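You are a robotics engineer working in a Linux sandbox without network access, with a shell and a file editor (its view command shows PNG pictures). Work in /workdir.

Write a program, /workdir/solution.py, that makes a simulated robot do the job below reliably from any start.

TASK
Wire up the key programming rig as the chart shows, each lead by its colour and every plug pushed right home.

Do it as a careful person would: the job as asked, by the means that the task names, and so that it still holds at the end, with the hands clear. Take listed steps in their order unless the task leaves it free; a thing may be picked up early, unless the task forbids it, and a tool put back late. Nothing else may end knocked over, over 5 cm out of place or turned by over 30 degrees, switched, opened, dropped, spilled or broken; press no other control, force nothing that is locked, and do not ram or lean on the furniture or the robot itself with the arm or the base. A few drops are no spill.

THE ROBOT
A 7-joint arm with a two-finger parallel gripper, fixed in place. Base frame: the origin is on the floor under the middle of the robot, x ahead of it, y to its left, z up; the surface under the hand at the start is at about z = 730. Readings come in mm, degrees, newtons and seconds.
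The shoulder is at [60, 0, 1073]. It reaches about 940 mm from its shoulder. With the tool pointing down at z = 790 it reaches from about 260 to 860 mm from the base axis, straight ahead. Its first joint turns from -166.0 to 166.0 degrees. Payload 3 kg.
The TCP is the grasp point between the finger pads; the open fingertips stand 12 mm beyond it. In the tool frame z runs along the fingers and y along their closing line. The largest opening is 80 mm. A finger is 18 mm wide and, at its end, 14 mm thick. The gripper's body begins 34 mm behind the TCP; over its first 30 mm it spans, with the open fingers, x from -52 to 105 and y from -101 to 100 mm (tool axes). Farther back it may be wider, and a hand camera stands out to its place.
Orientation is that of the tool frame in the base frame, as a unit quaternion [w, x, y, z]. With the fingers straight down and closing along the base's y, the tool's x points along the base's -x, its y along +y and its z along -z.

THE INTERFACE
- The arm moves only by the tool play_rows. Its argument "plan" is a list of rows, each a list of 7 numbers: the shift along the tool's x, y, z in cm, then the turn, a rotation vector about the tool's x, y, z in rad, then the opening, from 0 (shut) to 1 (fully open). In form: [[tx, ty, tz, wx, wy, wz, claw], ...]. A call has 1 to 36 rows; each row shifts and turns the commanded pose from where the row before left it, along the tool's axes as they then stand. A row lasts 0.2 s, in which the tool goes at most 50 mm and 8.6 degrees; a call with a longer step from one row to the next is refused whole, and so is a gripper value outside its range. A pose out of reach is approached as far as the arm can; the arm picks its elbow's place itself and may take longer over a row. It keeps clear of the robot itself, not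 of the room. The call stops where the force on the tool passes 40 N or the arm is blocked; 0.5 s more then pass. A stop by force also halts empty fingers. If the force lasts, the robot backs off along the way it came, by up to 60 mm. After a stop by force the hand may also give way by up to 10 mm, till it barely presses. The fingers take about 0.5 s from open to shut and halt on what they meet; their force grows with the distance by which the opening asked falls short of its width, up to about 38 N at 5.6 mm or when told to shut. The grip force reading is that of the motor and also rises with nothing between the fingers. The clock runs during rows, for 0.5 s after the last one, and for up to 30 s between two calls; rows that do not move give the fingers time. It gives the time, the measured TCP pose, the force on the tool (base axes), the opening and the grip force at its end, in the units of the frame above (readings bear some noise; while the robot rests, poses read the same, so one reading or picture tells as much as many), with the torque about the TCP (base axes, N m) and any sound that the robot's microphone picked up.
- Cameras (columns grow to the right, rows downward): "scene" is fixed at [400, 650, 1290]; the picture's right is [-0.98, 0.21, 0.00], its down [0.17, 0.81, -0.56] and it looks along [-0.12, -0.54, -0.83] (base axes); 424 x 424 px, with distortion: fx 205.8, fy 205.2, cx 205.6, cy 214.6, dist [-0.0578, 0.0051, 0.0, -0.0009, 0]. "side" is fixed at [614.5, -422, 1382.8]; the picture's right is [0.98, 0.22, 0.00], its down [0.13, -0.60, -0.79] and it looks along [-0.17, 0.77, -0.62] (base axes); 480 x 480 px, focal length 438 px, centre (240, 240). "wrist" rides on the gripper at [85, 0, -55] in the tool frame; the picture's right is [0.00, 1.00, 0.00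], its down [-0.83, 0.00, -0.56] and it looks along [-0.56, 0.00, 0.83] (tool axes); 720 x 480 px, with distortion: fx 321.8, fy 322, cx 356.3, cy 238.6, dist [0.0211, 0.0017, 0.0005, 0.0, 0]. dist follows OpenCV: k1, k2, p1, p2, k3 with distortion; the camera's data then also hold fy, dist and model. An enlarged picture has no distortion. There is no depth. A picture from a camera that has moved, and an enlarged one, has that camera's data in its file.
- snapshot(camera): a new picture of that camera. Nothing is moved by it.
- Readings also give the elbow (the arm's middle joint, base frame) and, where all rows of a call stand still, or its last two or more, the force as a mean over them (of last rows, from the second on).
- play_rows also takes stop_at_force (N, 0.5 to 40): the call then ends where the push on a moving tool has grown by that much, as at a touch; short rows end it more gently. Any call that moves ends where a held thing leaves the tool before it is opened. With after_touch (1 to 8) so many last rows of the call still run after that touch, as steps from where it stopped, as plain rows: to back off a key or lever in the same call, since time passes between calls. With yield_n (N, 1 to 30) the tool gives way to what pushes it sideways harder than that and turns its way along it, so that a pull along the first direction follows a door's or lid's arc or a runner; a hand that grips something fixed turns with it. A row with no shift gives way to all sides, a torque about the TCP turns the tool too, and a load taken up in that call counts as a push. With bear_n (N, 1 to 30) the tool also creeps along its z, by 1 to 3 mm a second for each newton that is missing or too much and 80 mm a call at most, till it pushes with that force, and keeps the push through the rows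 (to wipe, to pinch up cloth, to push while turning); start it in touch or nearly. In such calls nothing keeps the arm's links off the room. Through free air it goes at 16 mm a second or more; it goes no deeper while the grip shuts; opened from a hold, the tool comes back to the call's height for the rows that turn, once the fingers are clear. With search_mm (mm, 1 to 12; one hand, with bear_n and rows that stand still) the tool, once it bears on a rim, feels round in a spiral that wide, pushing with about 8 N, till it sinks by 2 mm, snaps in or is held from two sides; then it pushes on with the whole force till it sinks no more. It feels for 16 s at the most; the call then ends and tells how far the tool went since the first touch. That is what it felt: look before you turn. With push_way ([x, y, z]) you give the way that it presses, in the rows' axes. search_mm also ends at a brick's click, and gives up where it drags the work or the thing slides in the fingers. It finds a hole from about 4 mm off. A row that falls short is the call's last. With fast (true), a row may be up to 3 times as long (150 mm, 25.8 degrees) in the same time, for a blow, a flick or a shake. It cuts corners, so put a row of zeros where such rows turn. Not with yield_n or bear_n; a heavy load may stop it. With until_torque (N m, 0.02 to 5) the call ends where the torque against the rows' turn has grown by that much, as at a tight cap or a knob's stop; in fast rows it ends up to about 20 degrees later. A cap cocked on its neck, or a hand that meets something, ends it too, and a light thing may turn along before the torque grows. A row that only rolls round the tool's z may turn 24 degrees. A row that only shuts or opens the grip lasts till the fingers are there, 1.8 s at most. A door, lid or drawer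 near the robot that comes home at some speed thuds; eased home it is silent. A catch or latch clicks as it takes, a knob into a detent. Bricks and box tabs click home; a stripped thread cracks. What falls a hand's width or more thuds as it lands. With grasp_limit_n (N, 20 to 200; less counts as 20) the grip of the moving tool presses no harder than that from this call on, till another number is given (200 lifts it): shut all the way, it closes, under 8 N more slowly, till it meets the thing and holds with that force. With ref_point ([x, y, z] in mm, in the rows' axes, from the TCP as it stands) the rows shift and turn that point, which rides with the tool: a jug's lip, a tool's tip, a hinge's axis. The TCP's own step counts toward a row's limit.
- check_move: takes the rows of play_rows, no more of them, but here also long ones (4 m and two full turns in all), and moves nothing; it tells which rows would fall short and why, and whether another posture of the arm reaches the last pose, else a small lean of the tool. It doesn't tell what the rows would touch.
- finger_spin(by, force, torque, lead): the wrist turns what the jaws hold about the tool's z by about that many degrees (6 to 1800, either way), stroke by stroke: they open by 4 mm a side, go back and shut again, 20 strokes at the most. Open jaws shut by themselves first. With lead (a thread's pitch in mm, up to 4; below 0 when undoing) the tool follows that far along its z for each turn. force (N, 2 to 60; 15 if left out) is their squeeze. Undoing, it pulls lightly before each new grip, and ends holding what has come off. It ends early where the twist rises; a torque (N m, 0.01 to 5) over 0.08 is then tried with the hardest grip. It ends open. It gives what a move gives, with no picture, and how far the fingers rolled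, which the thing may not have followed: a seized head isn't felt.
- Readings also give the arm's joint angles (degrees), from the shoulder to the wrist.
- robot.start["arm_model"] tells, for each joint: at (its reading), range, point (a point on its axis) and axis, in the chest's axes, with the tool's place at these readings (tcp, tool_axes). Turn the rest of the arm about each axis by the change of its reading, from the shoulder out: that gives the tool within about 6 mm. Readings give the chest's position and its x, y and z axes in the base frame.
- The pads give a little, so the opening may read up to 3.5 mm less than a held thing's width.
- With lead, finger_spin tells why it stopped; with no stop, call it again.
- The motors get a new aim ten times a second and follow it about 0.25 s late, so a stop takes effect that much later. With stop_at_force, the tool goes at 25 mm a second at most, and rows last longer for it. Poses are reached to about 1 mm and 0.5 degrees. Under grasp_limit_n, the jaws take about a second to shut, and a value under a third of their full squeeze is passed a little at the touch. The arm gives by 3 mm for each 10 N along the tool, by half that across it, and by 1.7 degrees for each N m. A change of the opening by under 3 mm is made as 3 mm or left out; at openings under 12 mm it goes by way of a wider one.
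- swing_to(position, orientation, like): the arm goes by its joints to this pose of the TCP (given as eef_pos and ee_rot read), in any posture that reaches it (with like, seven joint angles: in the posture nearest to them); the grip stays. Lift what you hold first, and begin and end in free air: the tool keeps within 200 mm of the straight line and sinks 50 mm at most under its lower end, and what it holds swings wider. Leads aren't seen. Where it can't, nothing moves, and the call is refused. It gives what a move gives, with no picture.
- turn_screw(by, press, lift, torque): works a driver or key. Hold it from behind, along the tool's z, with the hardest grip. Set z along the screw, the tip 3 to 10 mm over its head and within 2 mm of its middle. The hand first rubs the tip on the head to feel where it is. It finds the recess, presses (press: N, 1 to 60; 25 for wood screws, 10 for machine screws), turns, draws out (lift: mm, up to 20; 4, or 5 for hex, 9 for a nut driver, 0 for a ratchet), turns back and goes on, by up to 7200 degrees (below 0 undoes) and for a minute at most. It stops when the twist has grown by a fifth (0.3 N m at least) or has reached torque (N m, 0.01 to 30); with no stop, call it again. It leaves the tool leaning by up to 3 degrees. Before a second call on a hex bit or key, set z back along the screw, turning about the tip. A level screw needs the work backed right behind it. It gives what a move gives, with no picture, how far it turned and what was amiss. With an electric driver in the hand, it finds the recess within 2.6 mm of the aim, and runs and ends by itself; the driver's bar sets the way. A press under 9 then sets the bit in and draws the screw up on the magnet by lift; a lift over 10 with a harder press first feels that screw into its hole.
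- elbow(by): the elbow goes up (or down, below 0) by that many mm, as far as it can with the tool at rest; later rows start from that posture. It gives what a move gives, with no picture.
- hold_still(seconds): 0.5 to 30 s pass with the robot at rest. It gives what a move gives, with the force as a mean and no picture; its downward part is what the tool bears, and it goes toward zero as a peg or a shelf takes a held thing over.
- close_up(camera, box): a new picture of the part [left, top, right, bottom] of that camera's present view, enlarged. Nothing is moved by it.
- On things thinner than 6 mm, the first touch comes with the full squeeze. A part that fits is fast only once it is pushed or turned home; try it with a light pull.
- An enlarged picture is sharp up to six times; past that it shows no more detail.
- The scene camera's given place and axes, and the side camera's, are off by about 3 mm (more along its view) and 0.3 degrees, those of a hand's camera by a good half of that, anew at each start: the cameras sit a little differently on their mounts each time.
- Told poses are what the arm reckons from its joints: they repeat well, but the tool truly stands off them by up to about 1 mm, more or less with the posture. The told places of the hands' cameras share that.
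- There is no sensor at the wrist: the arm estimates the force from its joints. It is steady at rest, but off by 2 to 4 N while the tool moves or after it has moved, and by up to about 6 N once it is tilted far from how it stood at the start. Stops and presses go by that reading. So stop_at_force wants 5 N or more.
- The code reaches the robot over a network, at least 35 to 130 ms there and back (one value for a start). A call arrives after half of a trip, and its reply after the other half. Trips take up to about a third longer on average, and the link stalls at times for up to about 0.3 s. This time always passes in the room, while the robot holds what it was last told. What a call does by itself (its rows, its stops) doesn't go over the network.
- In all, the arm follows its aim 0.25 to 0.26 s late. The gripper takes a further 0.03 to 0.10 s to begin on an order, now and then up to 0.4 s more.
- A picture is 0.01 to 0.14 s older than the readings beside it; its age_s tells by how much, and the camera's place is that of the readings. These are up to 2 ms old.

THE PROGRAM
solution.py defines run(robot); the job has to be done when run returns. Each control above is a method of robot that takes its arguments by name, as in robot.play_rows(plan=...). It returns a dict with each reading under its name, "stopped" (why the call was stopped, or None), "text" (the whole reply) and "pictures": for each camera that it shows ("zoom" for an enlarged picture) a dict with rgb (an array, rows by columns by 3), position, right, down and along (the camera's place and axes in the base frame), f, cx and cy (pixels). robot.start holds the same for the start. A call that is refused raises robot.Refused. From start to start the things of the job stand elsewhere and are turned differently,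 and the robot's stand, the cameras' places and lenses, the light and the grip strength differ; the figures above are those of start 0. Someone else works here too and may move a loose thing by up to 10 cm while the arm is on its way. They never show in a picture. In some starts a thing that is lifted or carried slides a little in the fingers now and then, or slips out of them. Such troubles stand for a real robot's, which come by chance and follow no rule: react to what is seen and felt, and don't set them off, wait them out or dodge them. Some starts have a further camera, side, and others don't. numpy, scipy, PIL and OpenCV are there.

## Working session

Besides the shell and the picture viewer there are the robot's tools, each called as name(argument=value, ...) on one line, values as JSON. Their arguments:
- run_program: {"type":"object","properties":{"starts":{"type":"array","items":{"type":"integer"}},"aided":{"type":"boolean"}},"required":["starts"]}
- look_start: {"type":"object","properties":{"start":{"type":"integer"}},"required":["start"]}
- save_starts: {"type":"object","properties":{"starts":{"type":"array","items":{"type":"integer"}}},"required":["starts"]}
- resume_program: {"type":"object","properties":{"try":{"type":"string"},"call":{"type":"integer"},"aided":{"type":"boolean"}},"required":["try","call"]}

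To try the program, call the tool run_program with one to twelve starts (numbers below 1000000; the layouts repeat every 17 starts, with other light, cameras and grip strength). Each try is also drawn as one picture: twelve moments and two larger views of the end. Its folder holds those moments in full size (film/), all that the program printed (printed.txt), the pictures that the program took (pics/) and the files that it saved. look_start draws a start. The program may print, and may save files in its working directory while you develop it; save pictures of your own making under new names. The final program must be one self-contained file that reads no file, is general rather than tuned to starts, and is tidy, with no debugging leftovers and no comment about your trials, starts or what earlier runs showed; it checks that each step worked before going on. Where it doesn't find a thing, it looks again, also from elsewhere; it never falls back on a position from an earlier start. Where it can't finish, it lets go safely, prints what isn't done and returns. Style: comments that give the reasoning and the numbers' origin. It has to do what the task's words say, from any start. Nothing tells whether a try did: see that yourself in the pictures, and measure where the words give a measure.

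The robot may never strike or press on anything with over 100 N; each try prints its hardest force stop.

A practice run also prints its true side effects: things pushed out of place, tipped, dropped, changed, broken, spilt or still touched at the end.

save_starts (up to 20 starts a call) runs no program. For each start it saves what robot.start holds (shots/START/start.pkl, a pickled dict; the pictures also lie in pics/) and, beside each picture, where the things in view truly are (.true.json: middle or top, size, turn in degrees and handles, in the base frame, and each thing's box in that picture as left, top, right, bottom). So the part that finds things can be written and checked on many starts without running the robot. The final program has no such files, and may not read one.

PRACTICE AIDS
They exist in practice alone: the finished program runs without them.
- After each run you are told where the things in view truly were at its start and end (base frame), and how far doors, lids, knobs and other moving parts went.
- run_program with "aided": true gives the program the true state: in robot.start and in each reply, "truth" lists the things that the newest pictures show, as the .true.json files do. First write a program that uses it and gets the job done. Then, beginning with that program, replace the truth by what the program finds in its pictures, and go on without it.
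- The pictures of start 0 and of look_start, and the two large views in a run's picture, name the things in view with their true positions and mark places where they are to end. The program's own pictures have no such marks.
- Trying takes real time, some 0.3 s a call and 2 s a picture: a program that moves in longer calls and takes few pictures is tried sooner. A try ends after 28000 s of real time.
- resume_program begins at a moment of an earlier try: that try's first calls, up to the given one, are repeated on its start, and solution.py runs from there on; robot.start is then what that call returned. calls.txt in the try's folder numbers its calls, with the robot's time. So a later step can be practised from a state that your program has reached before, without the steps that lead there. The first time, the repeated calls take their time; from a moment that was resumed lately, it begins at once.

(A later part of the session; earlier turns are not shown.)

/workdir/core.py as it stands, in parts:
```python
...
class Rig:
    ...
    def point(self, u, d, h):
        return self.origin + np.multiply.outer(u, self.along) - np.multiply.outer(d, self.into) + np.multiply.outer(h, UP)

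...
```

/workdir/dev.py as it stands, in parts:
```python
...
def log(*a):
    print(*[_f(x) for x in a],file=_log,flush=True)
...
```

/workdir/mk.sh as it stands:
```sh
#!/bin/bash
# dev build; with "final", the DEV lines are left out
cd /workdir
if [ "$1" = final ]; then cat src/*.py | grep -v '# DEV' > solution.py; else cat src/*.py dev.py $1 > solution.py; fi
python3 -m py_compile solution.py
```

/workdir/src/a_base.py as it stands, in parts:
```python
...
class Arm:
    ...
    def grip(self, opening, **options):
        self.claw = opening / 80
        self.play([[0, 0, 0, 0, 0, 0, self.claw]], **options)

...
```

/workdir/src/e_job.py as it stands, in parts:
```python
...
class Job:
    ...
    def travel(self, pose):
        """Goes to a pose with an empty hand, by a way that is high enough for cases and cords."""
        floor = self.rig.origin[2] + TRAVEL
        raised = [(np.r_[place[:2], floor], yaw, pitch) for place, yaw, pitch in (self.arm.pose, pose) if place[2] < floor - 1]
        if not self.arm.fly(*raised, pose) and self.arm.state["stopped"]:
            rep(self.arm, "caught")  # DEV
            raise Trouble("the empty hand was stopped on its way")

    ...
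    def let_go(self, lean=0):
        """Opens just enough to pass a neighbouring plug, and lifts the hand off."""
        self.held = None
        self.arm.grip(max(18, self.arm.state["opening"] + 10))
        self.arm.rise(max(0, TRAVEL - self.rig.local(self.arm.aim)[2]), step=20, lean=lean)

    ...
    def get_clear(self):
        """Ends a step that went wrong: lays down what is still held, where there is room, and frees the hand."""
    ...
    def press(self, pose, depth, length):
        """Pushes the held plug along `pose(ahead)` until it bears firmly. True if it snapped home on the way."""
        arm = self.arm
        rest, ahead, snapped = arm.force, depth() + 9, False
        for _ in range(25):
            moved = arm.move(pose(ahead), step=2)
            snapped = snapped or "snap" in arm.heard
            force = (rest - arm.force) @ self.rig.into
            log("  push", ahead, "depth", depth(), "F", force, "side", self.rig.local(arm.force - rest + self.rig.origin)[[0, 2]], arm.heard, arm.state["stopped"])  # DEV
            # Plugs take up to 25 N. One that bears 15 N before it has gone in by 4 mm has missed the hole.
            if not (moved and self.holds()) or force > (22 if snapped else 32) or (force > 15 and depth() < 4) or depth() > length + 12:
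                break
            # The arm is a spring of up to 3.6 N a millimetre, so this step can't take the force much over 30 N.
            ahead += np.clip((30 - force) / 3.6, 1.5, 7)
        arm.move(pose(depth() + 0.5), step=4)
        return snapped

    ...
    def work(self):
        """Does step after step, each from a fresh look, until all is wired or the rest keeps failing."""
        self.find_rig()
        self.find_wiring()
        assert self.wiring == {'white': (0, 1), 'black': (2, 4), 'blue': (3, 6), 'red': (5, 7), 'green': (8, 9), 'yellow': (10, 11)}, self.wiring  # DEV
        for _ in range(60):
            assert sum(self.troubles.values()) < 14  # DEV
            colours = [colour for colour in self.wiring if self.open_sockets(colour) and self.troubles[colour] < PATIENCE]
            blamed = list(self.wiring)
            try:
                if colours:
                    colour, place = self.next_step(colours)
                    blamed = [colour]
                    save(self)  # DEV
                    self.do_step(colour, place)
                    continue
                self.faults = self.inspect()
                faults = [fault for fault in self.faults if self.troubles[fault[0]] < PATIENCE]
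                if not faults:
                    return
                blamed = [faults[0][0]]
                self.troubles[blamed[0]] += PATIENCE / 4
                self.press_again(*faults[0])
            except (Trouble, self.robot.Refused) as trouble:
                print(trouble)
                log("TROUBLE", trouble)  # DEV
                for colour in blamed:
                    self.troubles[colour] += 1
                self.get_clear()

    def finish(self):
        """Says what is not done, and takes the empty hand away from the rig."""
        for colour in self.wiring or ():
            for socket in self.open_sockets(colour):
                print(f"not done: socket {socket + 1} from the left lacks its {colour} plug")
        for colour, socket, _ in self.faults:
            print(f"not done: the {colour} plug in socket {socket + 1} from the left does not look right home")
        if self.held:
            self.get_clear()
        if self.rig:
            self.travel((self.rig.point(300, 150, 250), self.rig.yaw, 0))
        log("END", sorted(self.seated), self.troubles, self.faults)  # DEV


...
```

```bash
cd /workdir && cat src/b_rig.py src/bb_chart.py src/c_plug.py
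```

```text
def case_hues(rgb):
    """Three layers that are 1 where a picture is plainly blue, red or green."""
    r, g, b = cv2.split(rgb.astype(np.float32) + 8)
    return np.stack([(b > 1.35 * r) & (b > 1.1 * g), (r > 1.55 * g) & (r > 1.55 * b),
                     (g > 1.2 * r) & (g > 1.1 * b)], -1).astype(np.float32)


def guess_rig(views):
    """The rig to about 20 mm, from its blue, red and green cases in a row, and a score: 0.25 or more if it is in view."""
    cell = 10
    x, y = np.meshgrid(np.arange(-1000, 1100, cell), np.arange(-1000, 1000, cell))
    points = np.stack([x, y, np.full(x.shape, TABLE + 65)], -1).astype(float)
    total, seen = np.zeros(x.shape + (3,), np.float32), np.zeros(x.shape, np.float32)
    for view in views:
        pixels = view.pixel(points)
        total += sample(case_hues(view.rgb), pixels)
        seen += view.shows(pixels)
    share = total / np.maximum(seen, 1)[..., None]
    share[np.hypot(x - SHOULDER[0], y) > 930] = 0
    share = cv2.GaussianBlur(share, (0, 0), 2)
    guesses = []
    for yaw in range(0, 360, 3):
        def at(hue, along):
            shift = (along * heading(yaw - 90) + 30 * heading(yaw)) / cell
            return cv2.warpAffine(share[..., hue], np.array([[1, 0, -shift[0]], [0, 1, -shift[1]]]), x.shape[::-1])
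        score = np.cbrt((at(0, 82) + at(0, 142)) * (at(1, 321) + at(1, 381)) * at(2, 565) / 4)
        score *= np.maximum(0, 1 - 2 * (at(0, 231) + at(1, 231) + at(1, 473)))
        best = np.unravel_index(score.argmax(), score.shape)
        guesses.append((Rig(np.array([x[best], y[best], TABLE], float), yaw), score[best]))
    return max(guesses, key=lambda guess: guess[1])


# The rig's sockets from left to right: mm along its front, measured from the first.
SOCKETS = np.array([0, 70, 112, 154, 210.4, 252.4, 308.9, 350.9, 392.9, 452.1, 494.1, 565.2])
SOCKET_HEIGHT = 42.4
# The table ends this far in front of the rig.
TABLE_EDGE = 280


class Rig:
    """The rig's frame: `u` along its front from the first socket, `d` out from it, `h` over the table."""

    def __init__(self, origin, yaw):
        self.origin, self.yaw = origin, yaw
        self.along, self.into = heading(yaw - 90), heading(yaw)

    def point(self, u, d, h):
        return self.origin + np.multiply.outer(u, self.along) - np.multiply.outer(d, self.into) + np.multiply.outer(h, UP)

    def local(self, points):
        return (points - self.origin) @ np.array([self.along, -self.into, UP]).T


def plate_pixels(view):
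    """Middles of the socket plates: light convex patches with one dark hole in the centre."""
    light, middles = view.rgb.min(2), []
    for level in range(50, 230, 10):
        outlines, tree = cv2.findContours((light > level).astype(np.uint8), cv2.RETR_CCOMP, cv2.CHAIN_APPROX_NONE)
        for outline, (_, _, child, parent) in zip(outlines, [] if tree is None else tree[0]):
            if parent >= 0 or child < 0 or tree[0][child][0] >= 0:
                continue
            plate, hole = cv2.moments(outline), cv2.moments(outlines[child])
            area = plate["m00"]
            if area < 150 or not 0.02 < hole["m00"] / area < 0.4 or area < 0.93 * cv2.contourArea(cv2.convexHull(outline)):
                continue
            centre, middle = (np.array([m["m10"], m["m01"]]) / m["m00"] for m in (plate, hole))
            if np.linalg.norm(centre - middle) < 0.08 * np.sqrt(area):
                middles.append(middle)
    middles, result = np.array(middles).reshape(-1, 2), []
    while len(middles):
        same = np.linalg.norm(middles - middles[0], axis=1) < 4
        result.append(middles[same].mean(0))
        middles = middles[~same]
    return np.array(result).reshape(-1, 2)


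def fit_rig(views, guess):
    """The rig whose sockets lie on the sight lines to the plates, or None if too few do."""
    lines = [(view.o, ray) for view in views for pixel in plate_pixels(view) for ray in view.rays(pixel)]
    if len(lines) < 12:
        return None
    eyes, rays = np.array(lines).transpose(1, 0, 2)

    def gaps(x):
        to = Rig(x[:3], x[3]).point(SOCKETS, 0, SOCKET_HEIGHT)[None] - eyes[:, None]
        across = np.cross(to, rays[:, None])
        return across[np.arange(len(eyes)), np.linalg.norm(across, axis=2).argmin(1)]

    # The guess may be 20 mm and some degrees off, which is half the sockets' pitch: try several starts.
    starts = [np.r_[Rig(guess.point(282 + u, d, 0), guess.yaw + turn).point(-282, 0, 0), guess.yaw + turn]
              for u in range(-40, 41, 8) for d in range(-40, 41, 10) for turn in range(-9, 10, 3)]
    starts.sort(key=lambda x: np.minimum(np.linalg.norm(gaps(x), axis=1), 12).sum())
    fits = [least_squares(lambda x: gaps(x).ravel(), x, loss="cauchy", f_scale=1.5) for x in starts[:6]]
    best = min(fits, key=lambda fit: fit.cost).x
    return Rig(best[:3], best[3]) if np.sum(np.linalg.norm(gaps(best), axis=1) < 2.5) >= 12 else None


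def pad_edges(side, opening):
    """Where a dark pad meets its white finger, in the tool frame, and points on the white side."""
    y = side * (opening / 2 + 8.3)
    ends = [[[10.85, y, z], [10.85, y, z + 4]] for z in (-5, -0.5)] + [[[x, y, -6.5], [x - 4, y, -6.5]] for x in (9.1, 4.6)]
    return np.array(ends, float), np.array([[10.85, y + 3 * side, -0.5]] * 2 + [[6, y + 3 * side, -9.5]] * 2, float)


def calibrate(arm):
    """Finds how the hand camera sits on its mount from its view of the open fingers."""
    arm.mount_error = np.zeros(3)
    shapes = {}
    for side in (-1, 1):
        view = arm.look(arm.place + arm.axes @ [9, side * 49, 3], 4)
        view.o, view.M = CAMERA_PLACE, CAMERA_AXES
        shapes[view] = pad_edges(side, arm.state["opening"])
    shift, _, misses = fit_outline(list(shapes), shapes, np.zeros(3), np.eye(3), [7, 2, 0.7], [20] * 3 + [0.01] * 3)
    if misses.mean() < 0.2:
        arm.mount_error = -shift
    return misses.mean() < 0.2


def fit_socket(view, rig, socket):
    """Where a close view shows a socket, from the edges of its 24 x 22 mm plate; None if it doesn't."""
    sides = [[[0, 12 * s, z], [0, 12 * s, z + 4]] for s in (-1, 1) for z in (-8, -4, 0, 4)]
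    sides += [[[0, y, 11 * s], [0, y + 4, 11 * s]] for s in (-1, 1) for y in (-8, -4, 0, 4)]
    plate = {view: (np.array(sides, float), np.zeros((len(sides), 3)))}
    place, _, misses = fit_outline([view], plate, rig.point(SOCKETS[socket], 0, SOCKET_HEIGHT), spin("z", rig.yaw),
                                   [2.5, 1, 0.6], [0.4, 3, 3, 0.1, 0.1, 0.1])
    return place if np.mean(misses < 0.3) > 0.6 else None


# The chart's line colours, as log ratios of red, green and blue to its paper.
INKS = {"white": (0, 0, 0), "black": (-1.1, -1.1, -1.0), "blue": (-1.0, -0.7, 0), "red": (-0.1, -1.0, -1.0),
        "green": (-1.0, -0.35, -0.8), "yellow": (0, -0.1, -1.0)}


def read_chart(view, rig, width):
    """For each colour the two sockets that the chart joins, counted from the left; None if it isn't clear.

    The chart draws the cases in the rig's order, with a line of `width` pixels leaving each
    socket. Every picture row that cuts twelve such lines, two of each colour, casts a vote.
    """
    # The hand camera sees the chart upside down, so the cases come below the lines.
    rgb = view.rgb[:, ::1 if view.M[0] @ rig.along > 0 else -1].astype(np.float32)
    light = cv2.blur(np.log(rgb + 10), (1, 3))
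    below = cv2.blur(case_hues(rgb), (3, round(10 * width)), anchor=(1, 0))
    cols, rows = np.meshgrid(np.arange(light.shape[1]), np.arange(0, light.shape[0], 2))
    votes = Counter()
    # The chart may stand a few degrees askew.
    for slope in (-0.06, -0.03, 0, 0.03, 0.06):
        pixels = np.stack([cols, rows + slope * (cols - cols.mean())], -1)
        cut = sample(light, pixels)
        paper = cv2.morphologyEx(cut, cv2.MORPH_CLOSE, np.ones((1, 2 * round(width) + 1)))
        # A white line shows only by its dark rims, which the closing joins.
        inked = cv2.morphologyEx(((paper - cut).max(2) > 0.12).astype(np.uint8), cv2.MORPH_CLOSE, np.ones((1, round(width) | 1)))
        for marks, ratios, line, cases in zip(inked, cut - paper, cut, sample(below, pixels)):
            runs = np.flatnonzero(np.diff(marks, prepend=0, append=0)).reshape(-1, 2)
            # A line has the same paper on both sides, which the chart's edge has not.
            middles = [(start + end) // 2 for start, end in runs if 0.7 * width < end - start < 1.9 * width
                       and np.abs(line[max(start - 2, 0)] - line[min(end + 1, len(line) - 1)]).max() < 0.12]
            names = [min(INKS, key=lambda name: np.linalg.norm(ratios[middle] - INKS[name])) for middle in middles]
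            for first in range(len(middles) - 11):
                places, twelve = np.array(middles[first:first + 12]), names[first:first + 12]
                # Sockets 2 to 4 are on the blue case and 7 to 9 on the red one: this rules out a miscount.
                counted = min(cases[places[1:4], 0].min(), cases[places[6:9], 1].min()) > 0.15
                if counted and np.diff(places).max() < 2.2 * np.diff(places).min() and sorted(twelve) == sorted(2 * list(INKS)):
                    votes[tuple(twelve)] += 1
    ranked = votes.most_common(2) + [((), 0)] * 2
    log("chart", [(" ".join(n[:3] for n in k), v) for k, v in ranked[:2]])  # DEV
    if ranked[0][1] < 10 + 4 * ranked[1][1]:
        return None
    return {colour: tuple(k for k, name in enumerate(ranked[0][0]) if name == colour) for colour in INKS}


# Length of each lead's metal tips in mm.
TIPS = {"white": 9, "blue": 13, "black": 10, "red": 10, "yellow": 14, "green": 30}
# Half the length, width and height of a plug's body, and the radius of its edges.
BODY, ROUND = np.array([16.0, 8.6, 7.6]), 2.7


def table_colour(view, rig):
    """The median colour of the table in front of the rig, which measures this picture's light."""
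    u, d = np.meshgrid(np.arange(-50, 750, 4.0), np.arange(30, 280, 4.0))
    pixels = view.pixel(rig.point(u, d, 0))
    return np.median(sample(view.rgb, pixels)[view.shows(pixels)], 0)


def likeness(rgb, table):
    """For each lead colour, how much each pixel looks like it (0 to 1).

    Log ratios to the table's colour take out exposure and colour cast; each limit lies about
    halfway between the lead's colour and the nearest other one.
    """
    r, g, b = np.moveaxis(np.log((rgb.astype(np.float32) + 10) / (table + 10).astype(np.float32)), -1, 0)

    def over(value, limit, width):
        return np.clip((value - limit) / width + 0.5, 0, 1)

    grey = over(b - g, 0.11, 0.1) * over(0.48, b - g, 0.1) * over(0.18, np.abs(r - g + 0.15), 0.1)
    # Glare bleaches yellow, but leaves it lighter than the table and richer in green.
    bleached = over(g, 0.07, 0.08) * over(2 * g - r - b, 0.17, 0.14)
    return {"red": over(r - g, 0.1, 0.1) * over(r + b - 2 * g, 0.3, 0.2),
            "green": over(g - r, 0.5, 0.3) * over(0.2, b - g, 0.2),
            "blue": over(b - g, 0.5, 0.15),
            "yellow": np.maximum(over(g - b, 0.25, 0.25) * over(g, -0.5, 0.3), bleached) * over(0.3, np.abs(r - g), 0.1),
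            "white": grey * over(g, -0.2, 0.2),
            "black": grey * over(-0.4, g, 0.2)}


class Plug:
    """A plug on the table: its body's middle, the way its tip points, and how well it matched."""

    def __init__(self, colour, middle, yaw, score):
        self.colour, self.middle, self.yaw, self.score = colour, middle, yaw, score

    def near(self, others, distance):
        return [other for other in others if np.linalg.norm(other.middle - self.middle) < distance]

    def among(self, others):
        """Whether its middle lies in one of the others, which makes it a second match of the same plug."""
        return any(np.all(np.abs((self.middle - other.middle) @ spin("z", other.yaw))[:2] < (28, 13)) for other in others)


def plug_scores(view, like, middles, yaws):
    """How well a plug lying at each pose explains a likeness picture: 1 at best."""
    body = [[x, y, 0] for x in (-14, -9, -3, 3, 9, 14) for y in (-6.5, 0, 6.5)]
    neck = [[x, y, 0] for x, y in ((-19, -2), (-19, 2), (-23, 0), (-27, 0), (-31, 0), (-36, 0))]
    # Just outside the body: x, y and the outward direction.
    rim = np.array([[x, 10.5 * s, 0, s] for x in (-12, -6, 0, 6, 12) for s in (-1, 1)]
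                   + [[18, y, 1, 0] for y in (-7, -3, 3, 7)]
                   + [[x, 8 * s, -1, 0] for x in (-19, -26, -33) for s in (-1, 1)])
    axes = spin("z", np.reshape(yaws, (-1, 1)))
    eye = np.einsum("ni,nij->nj", view.o - middles, axes)
    # The outline runs along the foot of the sides that face the camera and along the top of the others.
    level = np.where(eye[:, :2] @ rim[:, 2:].T > 0, -BODY[2], BODY[2]) * 0.8
    around = np.concatenate([np.broadcast_to(rim[:, :2], level.shape + (2,)), level[..., None]], -1)

    def mean(points):
        return sample(like, view.pixel(middles[:, None] + points @ axes.transpose(0, 2, 1))).mean(1)

    return 0.75 * mean(np.array(body, float)) + 0.25 * mean(np.array(neck, float)) - 1.3 * mean(around)


def settle_plug(view, like, colour, middle, yaws):
    """The best matching plug near `middle`, by a search that narrows in three rounds."""
    for step, turn in ((3, 0), (1.2, 3), (0.4, 1)):
        x, y, yaw = (grid.ravel() for grid in np.meshgrid(*[np.arange(-2, 3) * step] * 2, yaws if turn == 0 else
                                                          yaws + np.arange(-3, 4) * turn))
        middles = middle + np.c_[x, y, 0 * x]
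        scores = plug_scores(view, like, middles, yaw)
        middle, yaws = middles[scores.argmax()], yaw[scores.argmax()]
    return Plug(colour, middle, yaws, scores.max())


def tail_score(view, like, plug):
    """How plainly a cord leaves the plug's back, in any direction within 30 degrees."""
    fan = [[plug.middle - 22 * heading(plug.yaw) - length * heading(plug.yaw + turn) for length in range(10, 27, 4)]
           for turn in range(-30, 31, 5)]
    return sample(like, view.pixel(np.array(fan))).mean(1).max()


def thick(mask):
    """The parts of a map that are 9 mm wide or more: plugs and boxes, but not the 4 mm cords."""
    disc = cv2.getStructuringElement(cv2.MORPH_ELLIPSE, (9, 9))
    return cv2.morphologyEx(mask.astype(np.uint8), cv2.MORPH_OPEN, disc) > 0


class Ground:
    """The table in front of the rig as one hand-camera view shows it, in cells of 1 mm."""

    U, D = np.meshgrid(np.arange(-200, 800.0), np.arange(0, TABLE_EDGE))

    def __init__(self, view, rig):
        self.view, self.rig = view, rig
        self.table = table_colour(view, rig)
        self.likes = likeness(cv2.GaussianBlur(view.rgb, (0, 0), 0.7), self.table)
        self.points = rig.point(self.U, self.D, 5)
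        pixels = view.pixel(self.points)
        # The fingers fill the picture from 14.5 degrees below its middle on.
        sight = (self.points - view.o) @ view.M.T
        self.seen = view.shows(pixels) & (sight[..., 1] < 0.258 * sight[..., 2])
        self.maps = {colour: sample(like, pixels) * self.seen for colour, like in self.likes.items()}
        self.busy = np.max(list(self.maps.values()), 0)

    def plugs(self, colour):
        """The plugs of this colour that lie in the view, best match first."""
        # A plug fills a square of 13 mm, of which a cord fills a third; only a box fills one of 41 mm.
        full = cv2.blur(self.maps[colour], (13, 13))
        boxes = cv2.dilate((cv2.blur(self.busy, (41, 41)) > 0.85).astype(np.uint8), np.ones((41, 41)))
        spots = np.argwhere((full > 0.62) & (boxes == 0))
        full, found, plugs = cv2.blur(full, (11, 11)), [], []
        while len(spots):
            spot = spots[full[tuple(spots.T)].argmax()]
            spots = spots[np.linalg.norm(spots - spot, axis=1) > 12]
            middle = self.rig.point(self.U[tuple(spot)], self.D[tuple(spot)], BODY[2])
            like = self.likes[colour]
            plug = settle_plug(self.view, like, colour, middle, np.arange(0, 360, 15.0))
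            # A shiny tip can pass for the neck, but not for the cord.
            reverse = settle_plug(self.view, like, colour, plug.middle, np.array([plug.yaw + 180]))
            found.append(max(plug, reverse, key=lambda plug: plug.score + 0.3 * tail_score(self.view, like, plug)))
        for plug in sorted(found, key=lambda plug: -plug.score):
            ends = [self.cell(plug.middle + x * heading(plug.yaw)) for x in (-30, 0, 12)]
            if plug.score > 0.5 and all(self.seen[end] for end in ends) and not plug.among(plugs):
                plugs.append(plug)
        return plugs

    def room(self, plug=None):
        """How far each cell is from the nearest solid thing other than `plug`; below 0 inside one."""
        busy = self.busy > 0.5
        if plug is not None:
            x, y, _ = np.moveaxis((self.points - plug.middle) @ spin("z", plug.yaw), -1, 0)
            busy &= (np.abs(y) > BODY[1] + 3) | (np.abs(x) > 30)
        solid = thick(busy).astype(np.uint8)
        # Metal tips take on the colours round them, so they are drawn in from where their plugs lie.
        for other in (other for colour in TIPS for other in self.plugs(colour) if plug is None or not other.among([plug])):
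            tip = np.array([[x, y, 0] for x in range(TIPS[other.colour]) for y in range(-2, 3)]) + [BODY[0], 0, 0]
            solid[self.cell(other.middle + tip @ spin("z", other.yaw).T)] = 1
        return cv2.distanceTransform(1 - solid, cv2.DIST_L2, 3) - cv2.distanceTransform(solid, cv2.DIST_L2, 3)

    def cords(self, colour):
        """Points on the cords of this colour, 5 mm apart at most, and the way the cord runs at each."""
        ground = self.maps[colour]
        du, dd = (ndimage.gaussian_filter(ground, 1.2, order=order) for order in ((0, 1), (1, 0)))
        # Doubling the slope's angle makes the two edges of a cord agree.
        across = ndimage.gaussian_filter((du - 1j * dd) ** 2, 4)
        plain = np.abs(across) > 0.7 * ndimage.gaussian_filter(du ** 2 + dd ** 2, 4)
        ridge = ndimage.gaussian_filter(ground, 1.5)
        on = plain & (ridge > 0.55) & (ridge == ndimage.maximum_filter(ridge, 3)) & ~thick(ground > 0.5)
        return self.points[on], self.rig.yaw + np.degrees(np.angle(across[on])) / 2

    def dark_lines(self):
        """How much darker than its surroundings each cell of a thin line is, as a log ratio."""
        light = sample(np.log(self.view.rgb[..., 1].astype(np.float32) + 10), self.view.pixel(self.points))
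        return cv2.morphologyEx(light, cv2.MORPH_BLACKHAT, np.ones((11, 11))) * self.seen

    def cell(self, points):
        u, d, _ = np.moveaxis(self.rig.local(points), -1, 0)
        return (np.clip(np.round(d), 0, len(self.U) - 1).astype(int),
                np.clip(np.round(u - self.U[0, 0]), 0, self.U.shape[1] - 1).astype(int))


def plug_outline(eye, body=BODY):
    """The silhouette of a plug's rounded body from `eye`, as short edges, leaving out where the cord leaves."""
    corners = (body - ROUND) * np.array([[x, y, z] for x in (-1, 1) for y in (-1, 1) for z in (-1, 1)])
    rays = corners - eye
    flat = (rays / -(rays @ eye)[:, None]) @ np.linalg.svd(eye[None])[2][1:].T
    hull = corners[ConvexHull(flat).vertices]
    sides = np.roll(hull, -1, 0) - hull
    normals = np.cross(sides, hull - eye)
    normals *= np.sign(np.sum(normals * hull, 1, keepdims=True)) / np.linalg.norm(normals, axis=1, keepdims=True)
    marks = []
    for corner, side, normal, before in zip(hull, sides, normals, np.roll(normals, 1, 0)):
        count = int(np.linalg.norm(np.cross(side, eye)) / np.linalg.norm(eye) / 1.5) + 1
        marks += [(corner + side * (k + 0.5) / count, normal) for k in range(count)]
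        if normal @ before < 0.7:
            marks += [(corner, normal * share + before * (1 - share)) for share in (0.33, 0.67)]
    core, normal = np.array(marks).transpose(1, 0, 2)
    normal /= np.linalg.norm(normal, axis=1, keepdims=True)
    points = core + ROUND * normal
    along = np.cross(normal, points - eye)
    along *= 0.35 / np.linalg.norm(along, axis=1, keepdims=True)
    free = (points[:, 0] > 0) | (np.abs(points[:, 1]) > 4.6)
    return np.stack([points - along, points + along], 1)[free], core[free]


def any_step(profiles):
    return np.linalg.norm(ndimage.gaussian_filter1d(profiles, 1.2, axis=1, order=1, mode="nearest"), axis=2)


def slopes(view):
    return [ndimage.gaussian_filter(view.rgb.astype(np.float32), (2, 2, 0), order=order) for order in ((0, 1, 0), (1, 0, 0))]


def outline_scores(view, slope, place, axes, body, shifts):
    """How well a plug's outline lies on the picture's edges (0 to 1), for each of its shifts from a pose."""
    ends, inside = (place + points @ axes.T for points in plug_outline((view.o - place) @ axes, body))
    normal = edge_lines(view, ends, inside)[2]
    pixels = view.pixel(ends.mean(1) + shifts[:, None])
    step = np.linalg.norm(sum(sample(slope[k], pixels) * normal[:, k, None] for k in (0, 1)), axis=2)
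    # Edges across the plug are few, but they alone tell where it is along its length.
    weight = 1 + 2 * np.abs(normal[:, 1])
    return (step / (step + 4)) @ weight / weight.sum()


def fit_held(views, place, axes, body):
    """The pose of a plug between the pads, near the given one, and the share of its outline that shows.

    The views and the pose are in the tool frame. The plug's edges stay put from view to view and
    those of the background do not. The pads leave the plug free only to slide and tip in their
    plane, so that plane is searched first.
    """
    shifts = np.array(list(product(np.arange(-10, 10.1, 0.5), (-0.3, 0, 0.3), np.arange(-7, 7.1, 0.5)))) @ axes.T
    pictures, best = [(view, slopes(view)) for view in views], []
    for tip in np.arange(-24, 25, 2):
        turned = axes @ spin("y", tip)
        score = np.mean([outline_scores(*picture, place, turned, body, shifts) for picture in pictures], 0)
        best.append((score.max() - abs(tip) / 1000, place + shifts[score.argmax()], turned))
    _, place, axes = max(best, key=lambda entry: entry[0])
    place, axes, misses = fit_outline(views, lambda eye: plug_outline(eye, body), place, axes, [0.7, 0.4, 0.3],
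                                      [3, 3, 3, 0.3, 6, 0.3], any_step)
    return place, axes, np.mean(misses < 0.2)


def colour_shares(view, table, middle, axes):
    """How much a plug at this pose looks like each lead colour, on its top or its back: either may glare."""
    faces = np.array([list(product((-8, -4, 0, 4, 8), (-4, -2, 2, 4), [BODY[2]])),
                      list(product([-BODY[0]], (-7, -6, 6, 7), (-4, -2, 0, 2, 4)))])
    likes = likeness(sample(view.rgb, view.pixel(middle + faces @ axes.T)), table)
    return {colour: like.mean(1).max() for colour, like in likes.items()}


# A plug that is right home has its middle this far from the front of its case.
HOME = 15


def fit_seated(view, rig, socket, colour):
    """How far a plug stands out from being home in a socket; None if no plug of this colour is in it."""
    outs = np.array(list(product(np.arange(-3, TIPS[colour] + 3, 0.25), np.arange(-1, 1.1, 0.25))))
    home, axes = rig.point(SOCKETS[socket], HOME, SOCKET_HEIGHT), spin("z", rig.yaw)
    scores = outline_scores(view, slopes(view), home, axes, BODY, outs @ [-rig.into, rig.along])
    out = outs[scores.argmax(), 0]
    share = colour_shares(view, table_colour(view, rig), home - out * rig.into, axes)[colour]
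    log("  seated", socket, "out", out, "score", scores.max(), "colour", share)  # DEV
    return out if scores.max() > 0.4 and share > 0.3 else None
```

```bash
cd /workdir && cat src/d_plan.py dev.py lg.sh; ls runs | tail -30; grep -n "push\|TROUBLE\|free" runs/027*/log.txt | tail -40
```

```text
# A lead that is set aside has its plugs this far to either side of its place and this far from the rig.
ASIDE_HALF, ASIDE_OUT = 25, 95


def overlap(first, second, margin):
    return np.maximum(0, np.minimum(first[1], second[1]) - np.maximum(first[0], second[0]) + margin)


def plan(loose, zones, places, asides=2):
    """The cheapest way to wire the loose leads: (cost, steps), a step being (colour, place or None).

    `loose` gives the stretch along the rig that each loose lead lies on, `zones` the stretch
    between each lead's sockets. A wired lead hangs out over the table and would trap whatever
    lies under it, so leads in the way are first set aside at one of `places`. Costs are
    millimetres of overlap; setting a lead aside counts as 25, and more if it is far.
    """
    if not loose:
        return 0, []
    rests = {colour: {name: span for name, span in loose.items() if name != colour} for colour in loose}
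    # A finger beside a plug needs 20 mm up to the next cord.
    trapped = {colour: sum(overlap(zones[colour], span, 20) for span in rests[colour].values()) for colour in loose}
    free = [colour for colour in loose if trapped[colour] == 0]
    options = []
    for colour in free[:1] or sorted(loose, key=trapped.get)[:2]:
        cost, steps = plan(rests[colour], zones, places, asides)
        options.append((cost + trapped[colour], [(colour, None)] + steps))
    spans = np.array([places - ASIDE_HALF - BODY[1], places + ASIDE_HALF + BODY[1]])
    for colour in loose if asides and not free else []:
        taken = list(rests[colour].values()) + [zones[name] for name in zones if name not in loose]
        costs = 25 + 2 * sum(overlap(spans, span, 20) for span in taken) + np.abs(places - np.mean(loose[colour])) / 25
        # For each lead that this one is in the way of, the best place that clears it, with 10 mm to spare if there is room.
        for index in {np.argmin(costs + overlap(spans, zones[name], 20) + overlap(spans, zones[name], 30) / 5)
                      for name in rests[colour] if overlap(zones[name], loose[colour], 20) > 0}:
            if costs[index] < 120:
                cost, steps = plan({**loose, colour: spans[:, index]}, zones, places, asides - 1)
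                options.append((cost + costs[index], [(colour, places[index])] + steps))
    return min(options, key=lambda option: option[0])


class Scene:
    """The loose plugs and the cords, put together from views along the rig."""

    def __init__(self, grounds):
        self.rig, self.points, self.cell = grounds[0].rig, grounds[0].points, grounds[0].cell
        off = np.array([np.where(ground.seen, np.abs(Ground.U - self.rig.local(ground.view.o)[0]), 1e4) for ground in grounds])
        self.seen = off.min(0) < 1e4
        self.masks, self.plugs = {}, {}

        def joined(maps):
            return cv2.blur(np.take_along_axis(np.array(maps), off.argmin(0)[None], 0)[0], (3, 3))

        for colour in TIPS:
            self.masks[colour] = joined([ground.maps[colour] for ground in grounds]) > 0.45
            # A plug shows best in the view that is most nearly over it.
            ranked = sorted(((plug.score - distance[self.cell(plug.middle)] / 1500, plug)
                             for ground, distance in zip(grounds, off) for plug in ground.plugs(colour)),
                            key=lambda entry: -entry[0])
            self.plugs[colour] = []
            for _, plug in ranked:
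                if not plug.among(self.plugs[colour]):
                    self.plugs[colour].append(plug)
        # From afar a black cord takes on the table's hue. It still is a far darker line than any shadow.
        others = ndimage.binary_dilation(np.any([self.masks[name] for name in TIPS if name != "black"], 0), iterations=3)
        self.masks["black"] |= (joined([ground.dark_lines() for ground in grounds]) > 0.45) & ~others

    def lead(self, colour, plugs=()):
        """The cells that a lead covers: those that hang together with its plugs, or else the longest thin piece."""
        mask = self.masks[colour]
        pieces = ndimage.label(cv2.dilate(mask.astype(np.uint8), np.ones((9, 9))))[0] * mask
        thin = mask & ~ndimage.binary_dilation(thick(mask), iterations=4)
        own = [pieces[self.cell(plug.middle)] for plug in plugs] or [np.bincount(pieces[thin], minlength=1).argmax()]
        return np.isin(pieces, own) & mask

    def turning(self, plug):
        """By how many degrees a plug's cord bends counterclockwise, as far as it can be followed: 250 mm at most."""
        ridge = cv2.GaussianBlur(self.masks[plug.colour].astype(np.float32), (0, 0), 1.5)
        point, yaw, turns = plug.middle - 34 * heading(plug.yaw), plug.yaw + 180, np.arange(-40, 41, 5)
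        for _ in range(50):
            # Looking 15 mm ahead bridges the gap where another cord crosses.
            ahead = point + np.multiply.outer(np.arange(3, 16, 3), [heading(yaw + turn) for turn in turns])
            score = ridge[self.cell(ahead)].mean(0) - np.abs(turns) / 300
            if score.max() < 0.15:
                break
            yaw += turns[score.argmax()]
            point = point + 5 * heading(yaw)
        return yaw - plug.yaw - 180

    def span(self, colour, plugs):
        """The stretch along the rig that a lead covers, as far out as wired leads reach (180 mm)."""
        along = np.r_[Ground.U[self.lead(colour, plugs) & (Ground.D < 180)],
                      [self.rig.local(plug.middle)[0] for plug in plugs]]
        return along.min(), along.max()

    def free_spot(self, colour, start, last_place):
        """A place near `start` with room for a plug of this colour and for the fingers beside it."""
        distance = np.linalg.norm((self.points - start)[..., :2], axis=-1)
        things = np.any([mask for name, mask in self.masks.items() if name != colour], 0) | ~self.seen
        things |= thick(self.masks[colour]) & (distance > 20)
        cost = 60 * cv2.blur(things.astype(np.float32), (64, 70)) + distance / 60
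        cost[(Ground.D < 115) | (Ground.D > TABLE_EDGE - 70) | (Ground.U < 0) | (Ground.U > last_place)] = np.inf
        best = np.unravel_index(cost.argmin(), cost.shape)
        return self.rig.point(Ground.U[best], Ground.D[best], BODY[2])


import pickle as _pk, time as _tm
_log=open('log.txt','a'); _n=[0]; _t0=_tm.time()
def _f(x):
    if isinstance(x,(float,np.floating)): return round(float(x),2)
    if isinstance(x,np.ndarray): return np.round(x,1)
    if isinstance(x,dict): return {k:_f(v) for k,v in x.items()}
    if isinstance(x,(list,tuple)): return [_f(v) for v in x]
    return x
def log(*a):
    print(*[_f(x) for x in a],file=_log,flush=True)
np.set_printoptions(suppress=True,linewidth=200)
def dump(tag,view,arm,**k):
    _n[0]+=1; log(f'   [{_n[0]:03d}_{tag}] t',arm.state['time'],'real',round(_tm.time()-_t0))
    _pk.dump(dict(v=dict(view.__dict__),pos=arm.place,R=arm.axes,mount=arm.mount_error,state={a:b for a,b in arm.state.items() if a!='pictures'},**k),open(f'{_n[0]:03d}_{tag}.pkl','wb'))
def extra(s):
    return [l for l in s['text'].split('\n') if l.split(':')[0] not in ('time','eef_pos','ee_rot','force','torque','opening','grip_force','joint angles','elbow','chest position','chest axes','mean force') and not l.startswith('joints allow')]
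def rep(arm,tag=''):
    s=arm.state
    log('  ',tag,'e',np.round(arm.place-arm.aim,1),'F',s['force'],'o',s['opening'],s['grip_force'],'j',[round(j) for j in s['joint angles']],extra(s))
def truth(job,tag):
    s=job.robot.snapshot(camera='scene'); dump('scene',View(s['pictures']['scene']),job.arm)
    for t in s.get('truth',[]):
        if t['name']==job.held.colour+' plug': log('  truth',tag,job.rig.local(np.array(t['centre'])),t.get('tilt'),t.get('foot_top_z'),'hand',job.rig.local(job.arm.place))
def save(job):
    log('   state t',job.arm.state['time'],'seated',sorted(job.seated))
#!/bin/bash
# short form of a run's log
grep -vE "^   \[|  down e|  push|^socket|^   state" runs/$1/log.txt | sed -E "s/^plan \{[^}]*\}/plan/; s/'//g; s/ +/ /g" | cut -c1-${2:-200}
017_start1
017_start2
017_start6
017_start7
018_start2
019_start2
020_start2
021_start1
022_start2
023_start2
024_start1
025_start1
025_start11
025_start12
025_start2
025_start4
025_start5
025_start8
025_start9
026_start13
026_start14
026_start15
026_start16
026_start17
026_start20
026_start23
026_start24
026_start27
026_start9
027_start20
2:TROUBLE the empty hand was stopped on its way
3:   free False e [0. 0. 0.] F [0.9, 4.8, -5.2] o 59.7 0.0 j [16, 33, 2, 106, 1, 40, -34] ['stops so far: 3, the hardest at 52 N', "stopped in row 1: the force on the tool changed by as much as was asked; the commanded pose now lies on the row's line, as far along as the tool got"]
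4:   free False e [0. 0. 0.] F [0.5, 2.1, -5.7] o 79.6 0.1 j [12, 32, 6, 111, 6, 30, -40] ['stops so far: 3, the hardest at 52 N', "stopped in row 1: the force on the tool changed by as much as was asked; the commanded pose now lies on the row's line, as far along as the tool got"]
5:   free False e [0. 0. 0.] F [1.4, 4.7, -4.7] o 79.7 0.1 j [13, 30, 6, 113, 5, 28, -38] ['stops so far: 3, the hardest at 52 N', "stopped in row 1: the force on the tool changed by as much as was asked; the commanded pose now lies on the row's line, as far along as the tool got"]
6:   free False e [0. 0. 0.] F [2.9, 3.4, -2.9] o 0.0 31.4 j [11, 33, 5, 110, 5, 29, -39] ['stops so far: 3, the hardest at 52 N', "stopped in row 1: the force on the tool changed by as much as was asked; the commanded pose now lies on the row's line, as far along as the tool got"]
7:   free False e [0. 0. 0.] F [10.9, 2.2, -9.6] o 0.0 30.9 j [12, 31, 7, 114, 6, 26, -38] ['stops so far: 3, the hardest at 52 N', "stopped in row 1: the force on the tool changed by as much as was asked; the commanded pose now lies on the row's line, as far along as the tool got"]
8:   free False e [0. 0. 0.] F [0.7, 4.7, -6.0] o 79.3 0.0 j [9, 34, 7, 107, 5, 33, -42] ['stops so far: 3, the hardest at 52 N', "stopped in row 1: the force on the tool changed by as much as was asked; the commanded pose now lies on the row's line, as far along as the tool got"]
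10:TROUBLE the empty hand was stopped on its way
11:   free False e [0. 0. 0.] F [2.1, 4.9, -4.6] o 60.2 0.1 j [13, 35, 4, 103, 1, 39, -36] ['stops so far: 4, the hardest at 52 N', "stopped in row 1: the force on the tool changed by as much as was asked; the commanded pose now lies on the row's line, as far along as the tool got"]
12:   free False e [0. 0. 0.] F [1.8, 2.8, -2.1] o 79.8 0.1 j [10, 34, 7, 107, 4, 31, -40] ['stops so far: 4, the hardest at 52 N', "stopped in row 1: the force on the tool changed by as much as was asked; the commanded pose now lies on the row's line, as far along as the tool got"]
13:   free True e [-0.5 -1.4  1.5] F [1.1, -0.5, -0.2] o 80.0 0.0 j [8, 24, 6, 102, 4, 46, -40] ['stops so far: 4, the hardest at 52 N']
30:  push 5.79 depth 3.75 F 6.44 side [1.8 2. ]  None
31:  push 12.34 depth 7.46 F 14.14 side [0.3 4.2]  None
32:  push 16.74 depth 10.78 F 19.02 side [-0.2  6.4] heard: snap None
33:  push 19.79 depth 10.78 F 30.26 side [1.1 9.3]  None
45:  push 5.81 depth 3.69 F 6.86 side [1.2 3.3]  None
46:  push 12.23 depth 7.55 F 12.73 side [1.8 5.7]  None
47:  push 17.03 depth 10.72 F 19.23 side [1.5 7.6] heard: snap None
48:  push 20.02 depth 10.7 F 29.77 side [ 2.7 10.8]  None
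65:  push 5.77 depth 4.55 F 4.95 side [0.8 3.8]  None
66:  push 12.73 depth 6.99 F 16.62 side [-0.8  5.7]  None
67:  push 16.45 depth 11.28 F 16.05 side [-1.4  5.9] heard: snap None
68:  push 20.32 depth 11.26 F 28.42 side [-4.4  8.7]  None
80:  push 5.68 depth 4.66 F 2.9 side [2. 2.]  None
81:  push 12.68 depth 9.53 F 10.96 side [-0.5  5. ]  None
82:  push 17.97 depth 11.79 F 19.94 side [-1.4  7.1] heard: snap None
83:  push 20.76 depth 11.85 F 29.27 side [-1.7  9.5]  None
103:  push 39.0 depth 33.04 F 18.95 side [-4.3  5.2]  None
104:  push 42.07 depth 33.11 F 28.85 side [-5.5  7. ]  None
105:  push 43.57 depth 33.11 F 31.75 side [-5.9  8.1]  None
106:  push 45.07 depth 33.18 F 3.82 side [-0.4  1.7]  stopped in row 1: the force on the tool passed its limit at 42 N (the readings are from after the stop); the commanded pose is now the measured one
```

```bash
cd /workdir && python3 - <<'E'
p='src/e_job.py'; s=open(p).read()
def R(a,b):
    global s
    assert s.count(a)==1,(a,s.count(a)); s=s.replace(a,b)
R("force > (22 if snapped else 32)","force > (22 if snapped else 30)")
R("ahead += np.clip((30 - force) / 3.6, 1.5, 7)","ahead += np.clip((30 - force) / 3.6, 1.2, 7)")
R('self.arm.grip(max(18, self.arm.state["opening"] + 10))','self.arm.grip(np.clip(self.arm.state["opening"] + 10, 18, 80))')
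R('''        if self.held:
            self.get_clear()
        if self.rig:
            self.travel((self.rig.point(300, 150, 250), self.rig.yaw, 0))
''','''        if self.rig:
            self.get_clear()
''')
R("assert sum(self.troubles.values()) < 14","assert sum(self.troubles.values()) < 24")
open(p,'w').write(s)
p='src/a_base.py'; s=open(p).read()
R("self.claw = opening / 80","self.claw = float(opening) / 80")
open(p,'w').write(s)
E
./mk.sh; python3 - <<'E'
import glob,re
import numpy as np
# force reached just before a snap, and most force without snap
pre=[];nos=[]
for f in glob.glob('/workdir/runs/02[56]*/log.txt'):
    L=open(f).read().split('\n'); prev=None
    for l in L:
        m=re.match(r'\s+push (\S+) depth (\S+) F (\S+)',l)
        if m:
            F=float(m[3])
            if 'snap' in l: pre.append((prev,F))
            prev=F
        else: prev=None
a=np.array([(p or 0,F) for p,F in pre]); print(len(a),np.percentile(a,[0,50,90,99,100],axis=0))
E
```

```text
209 [[ 4.74    8.07  ]
 [13.22   16.97  ]
 [17.902  22.272 ]
 [20.3468 25.1364]
 [20.64   25.75  ]]
```

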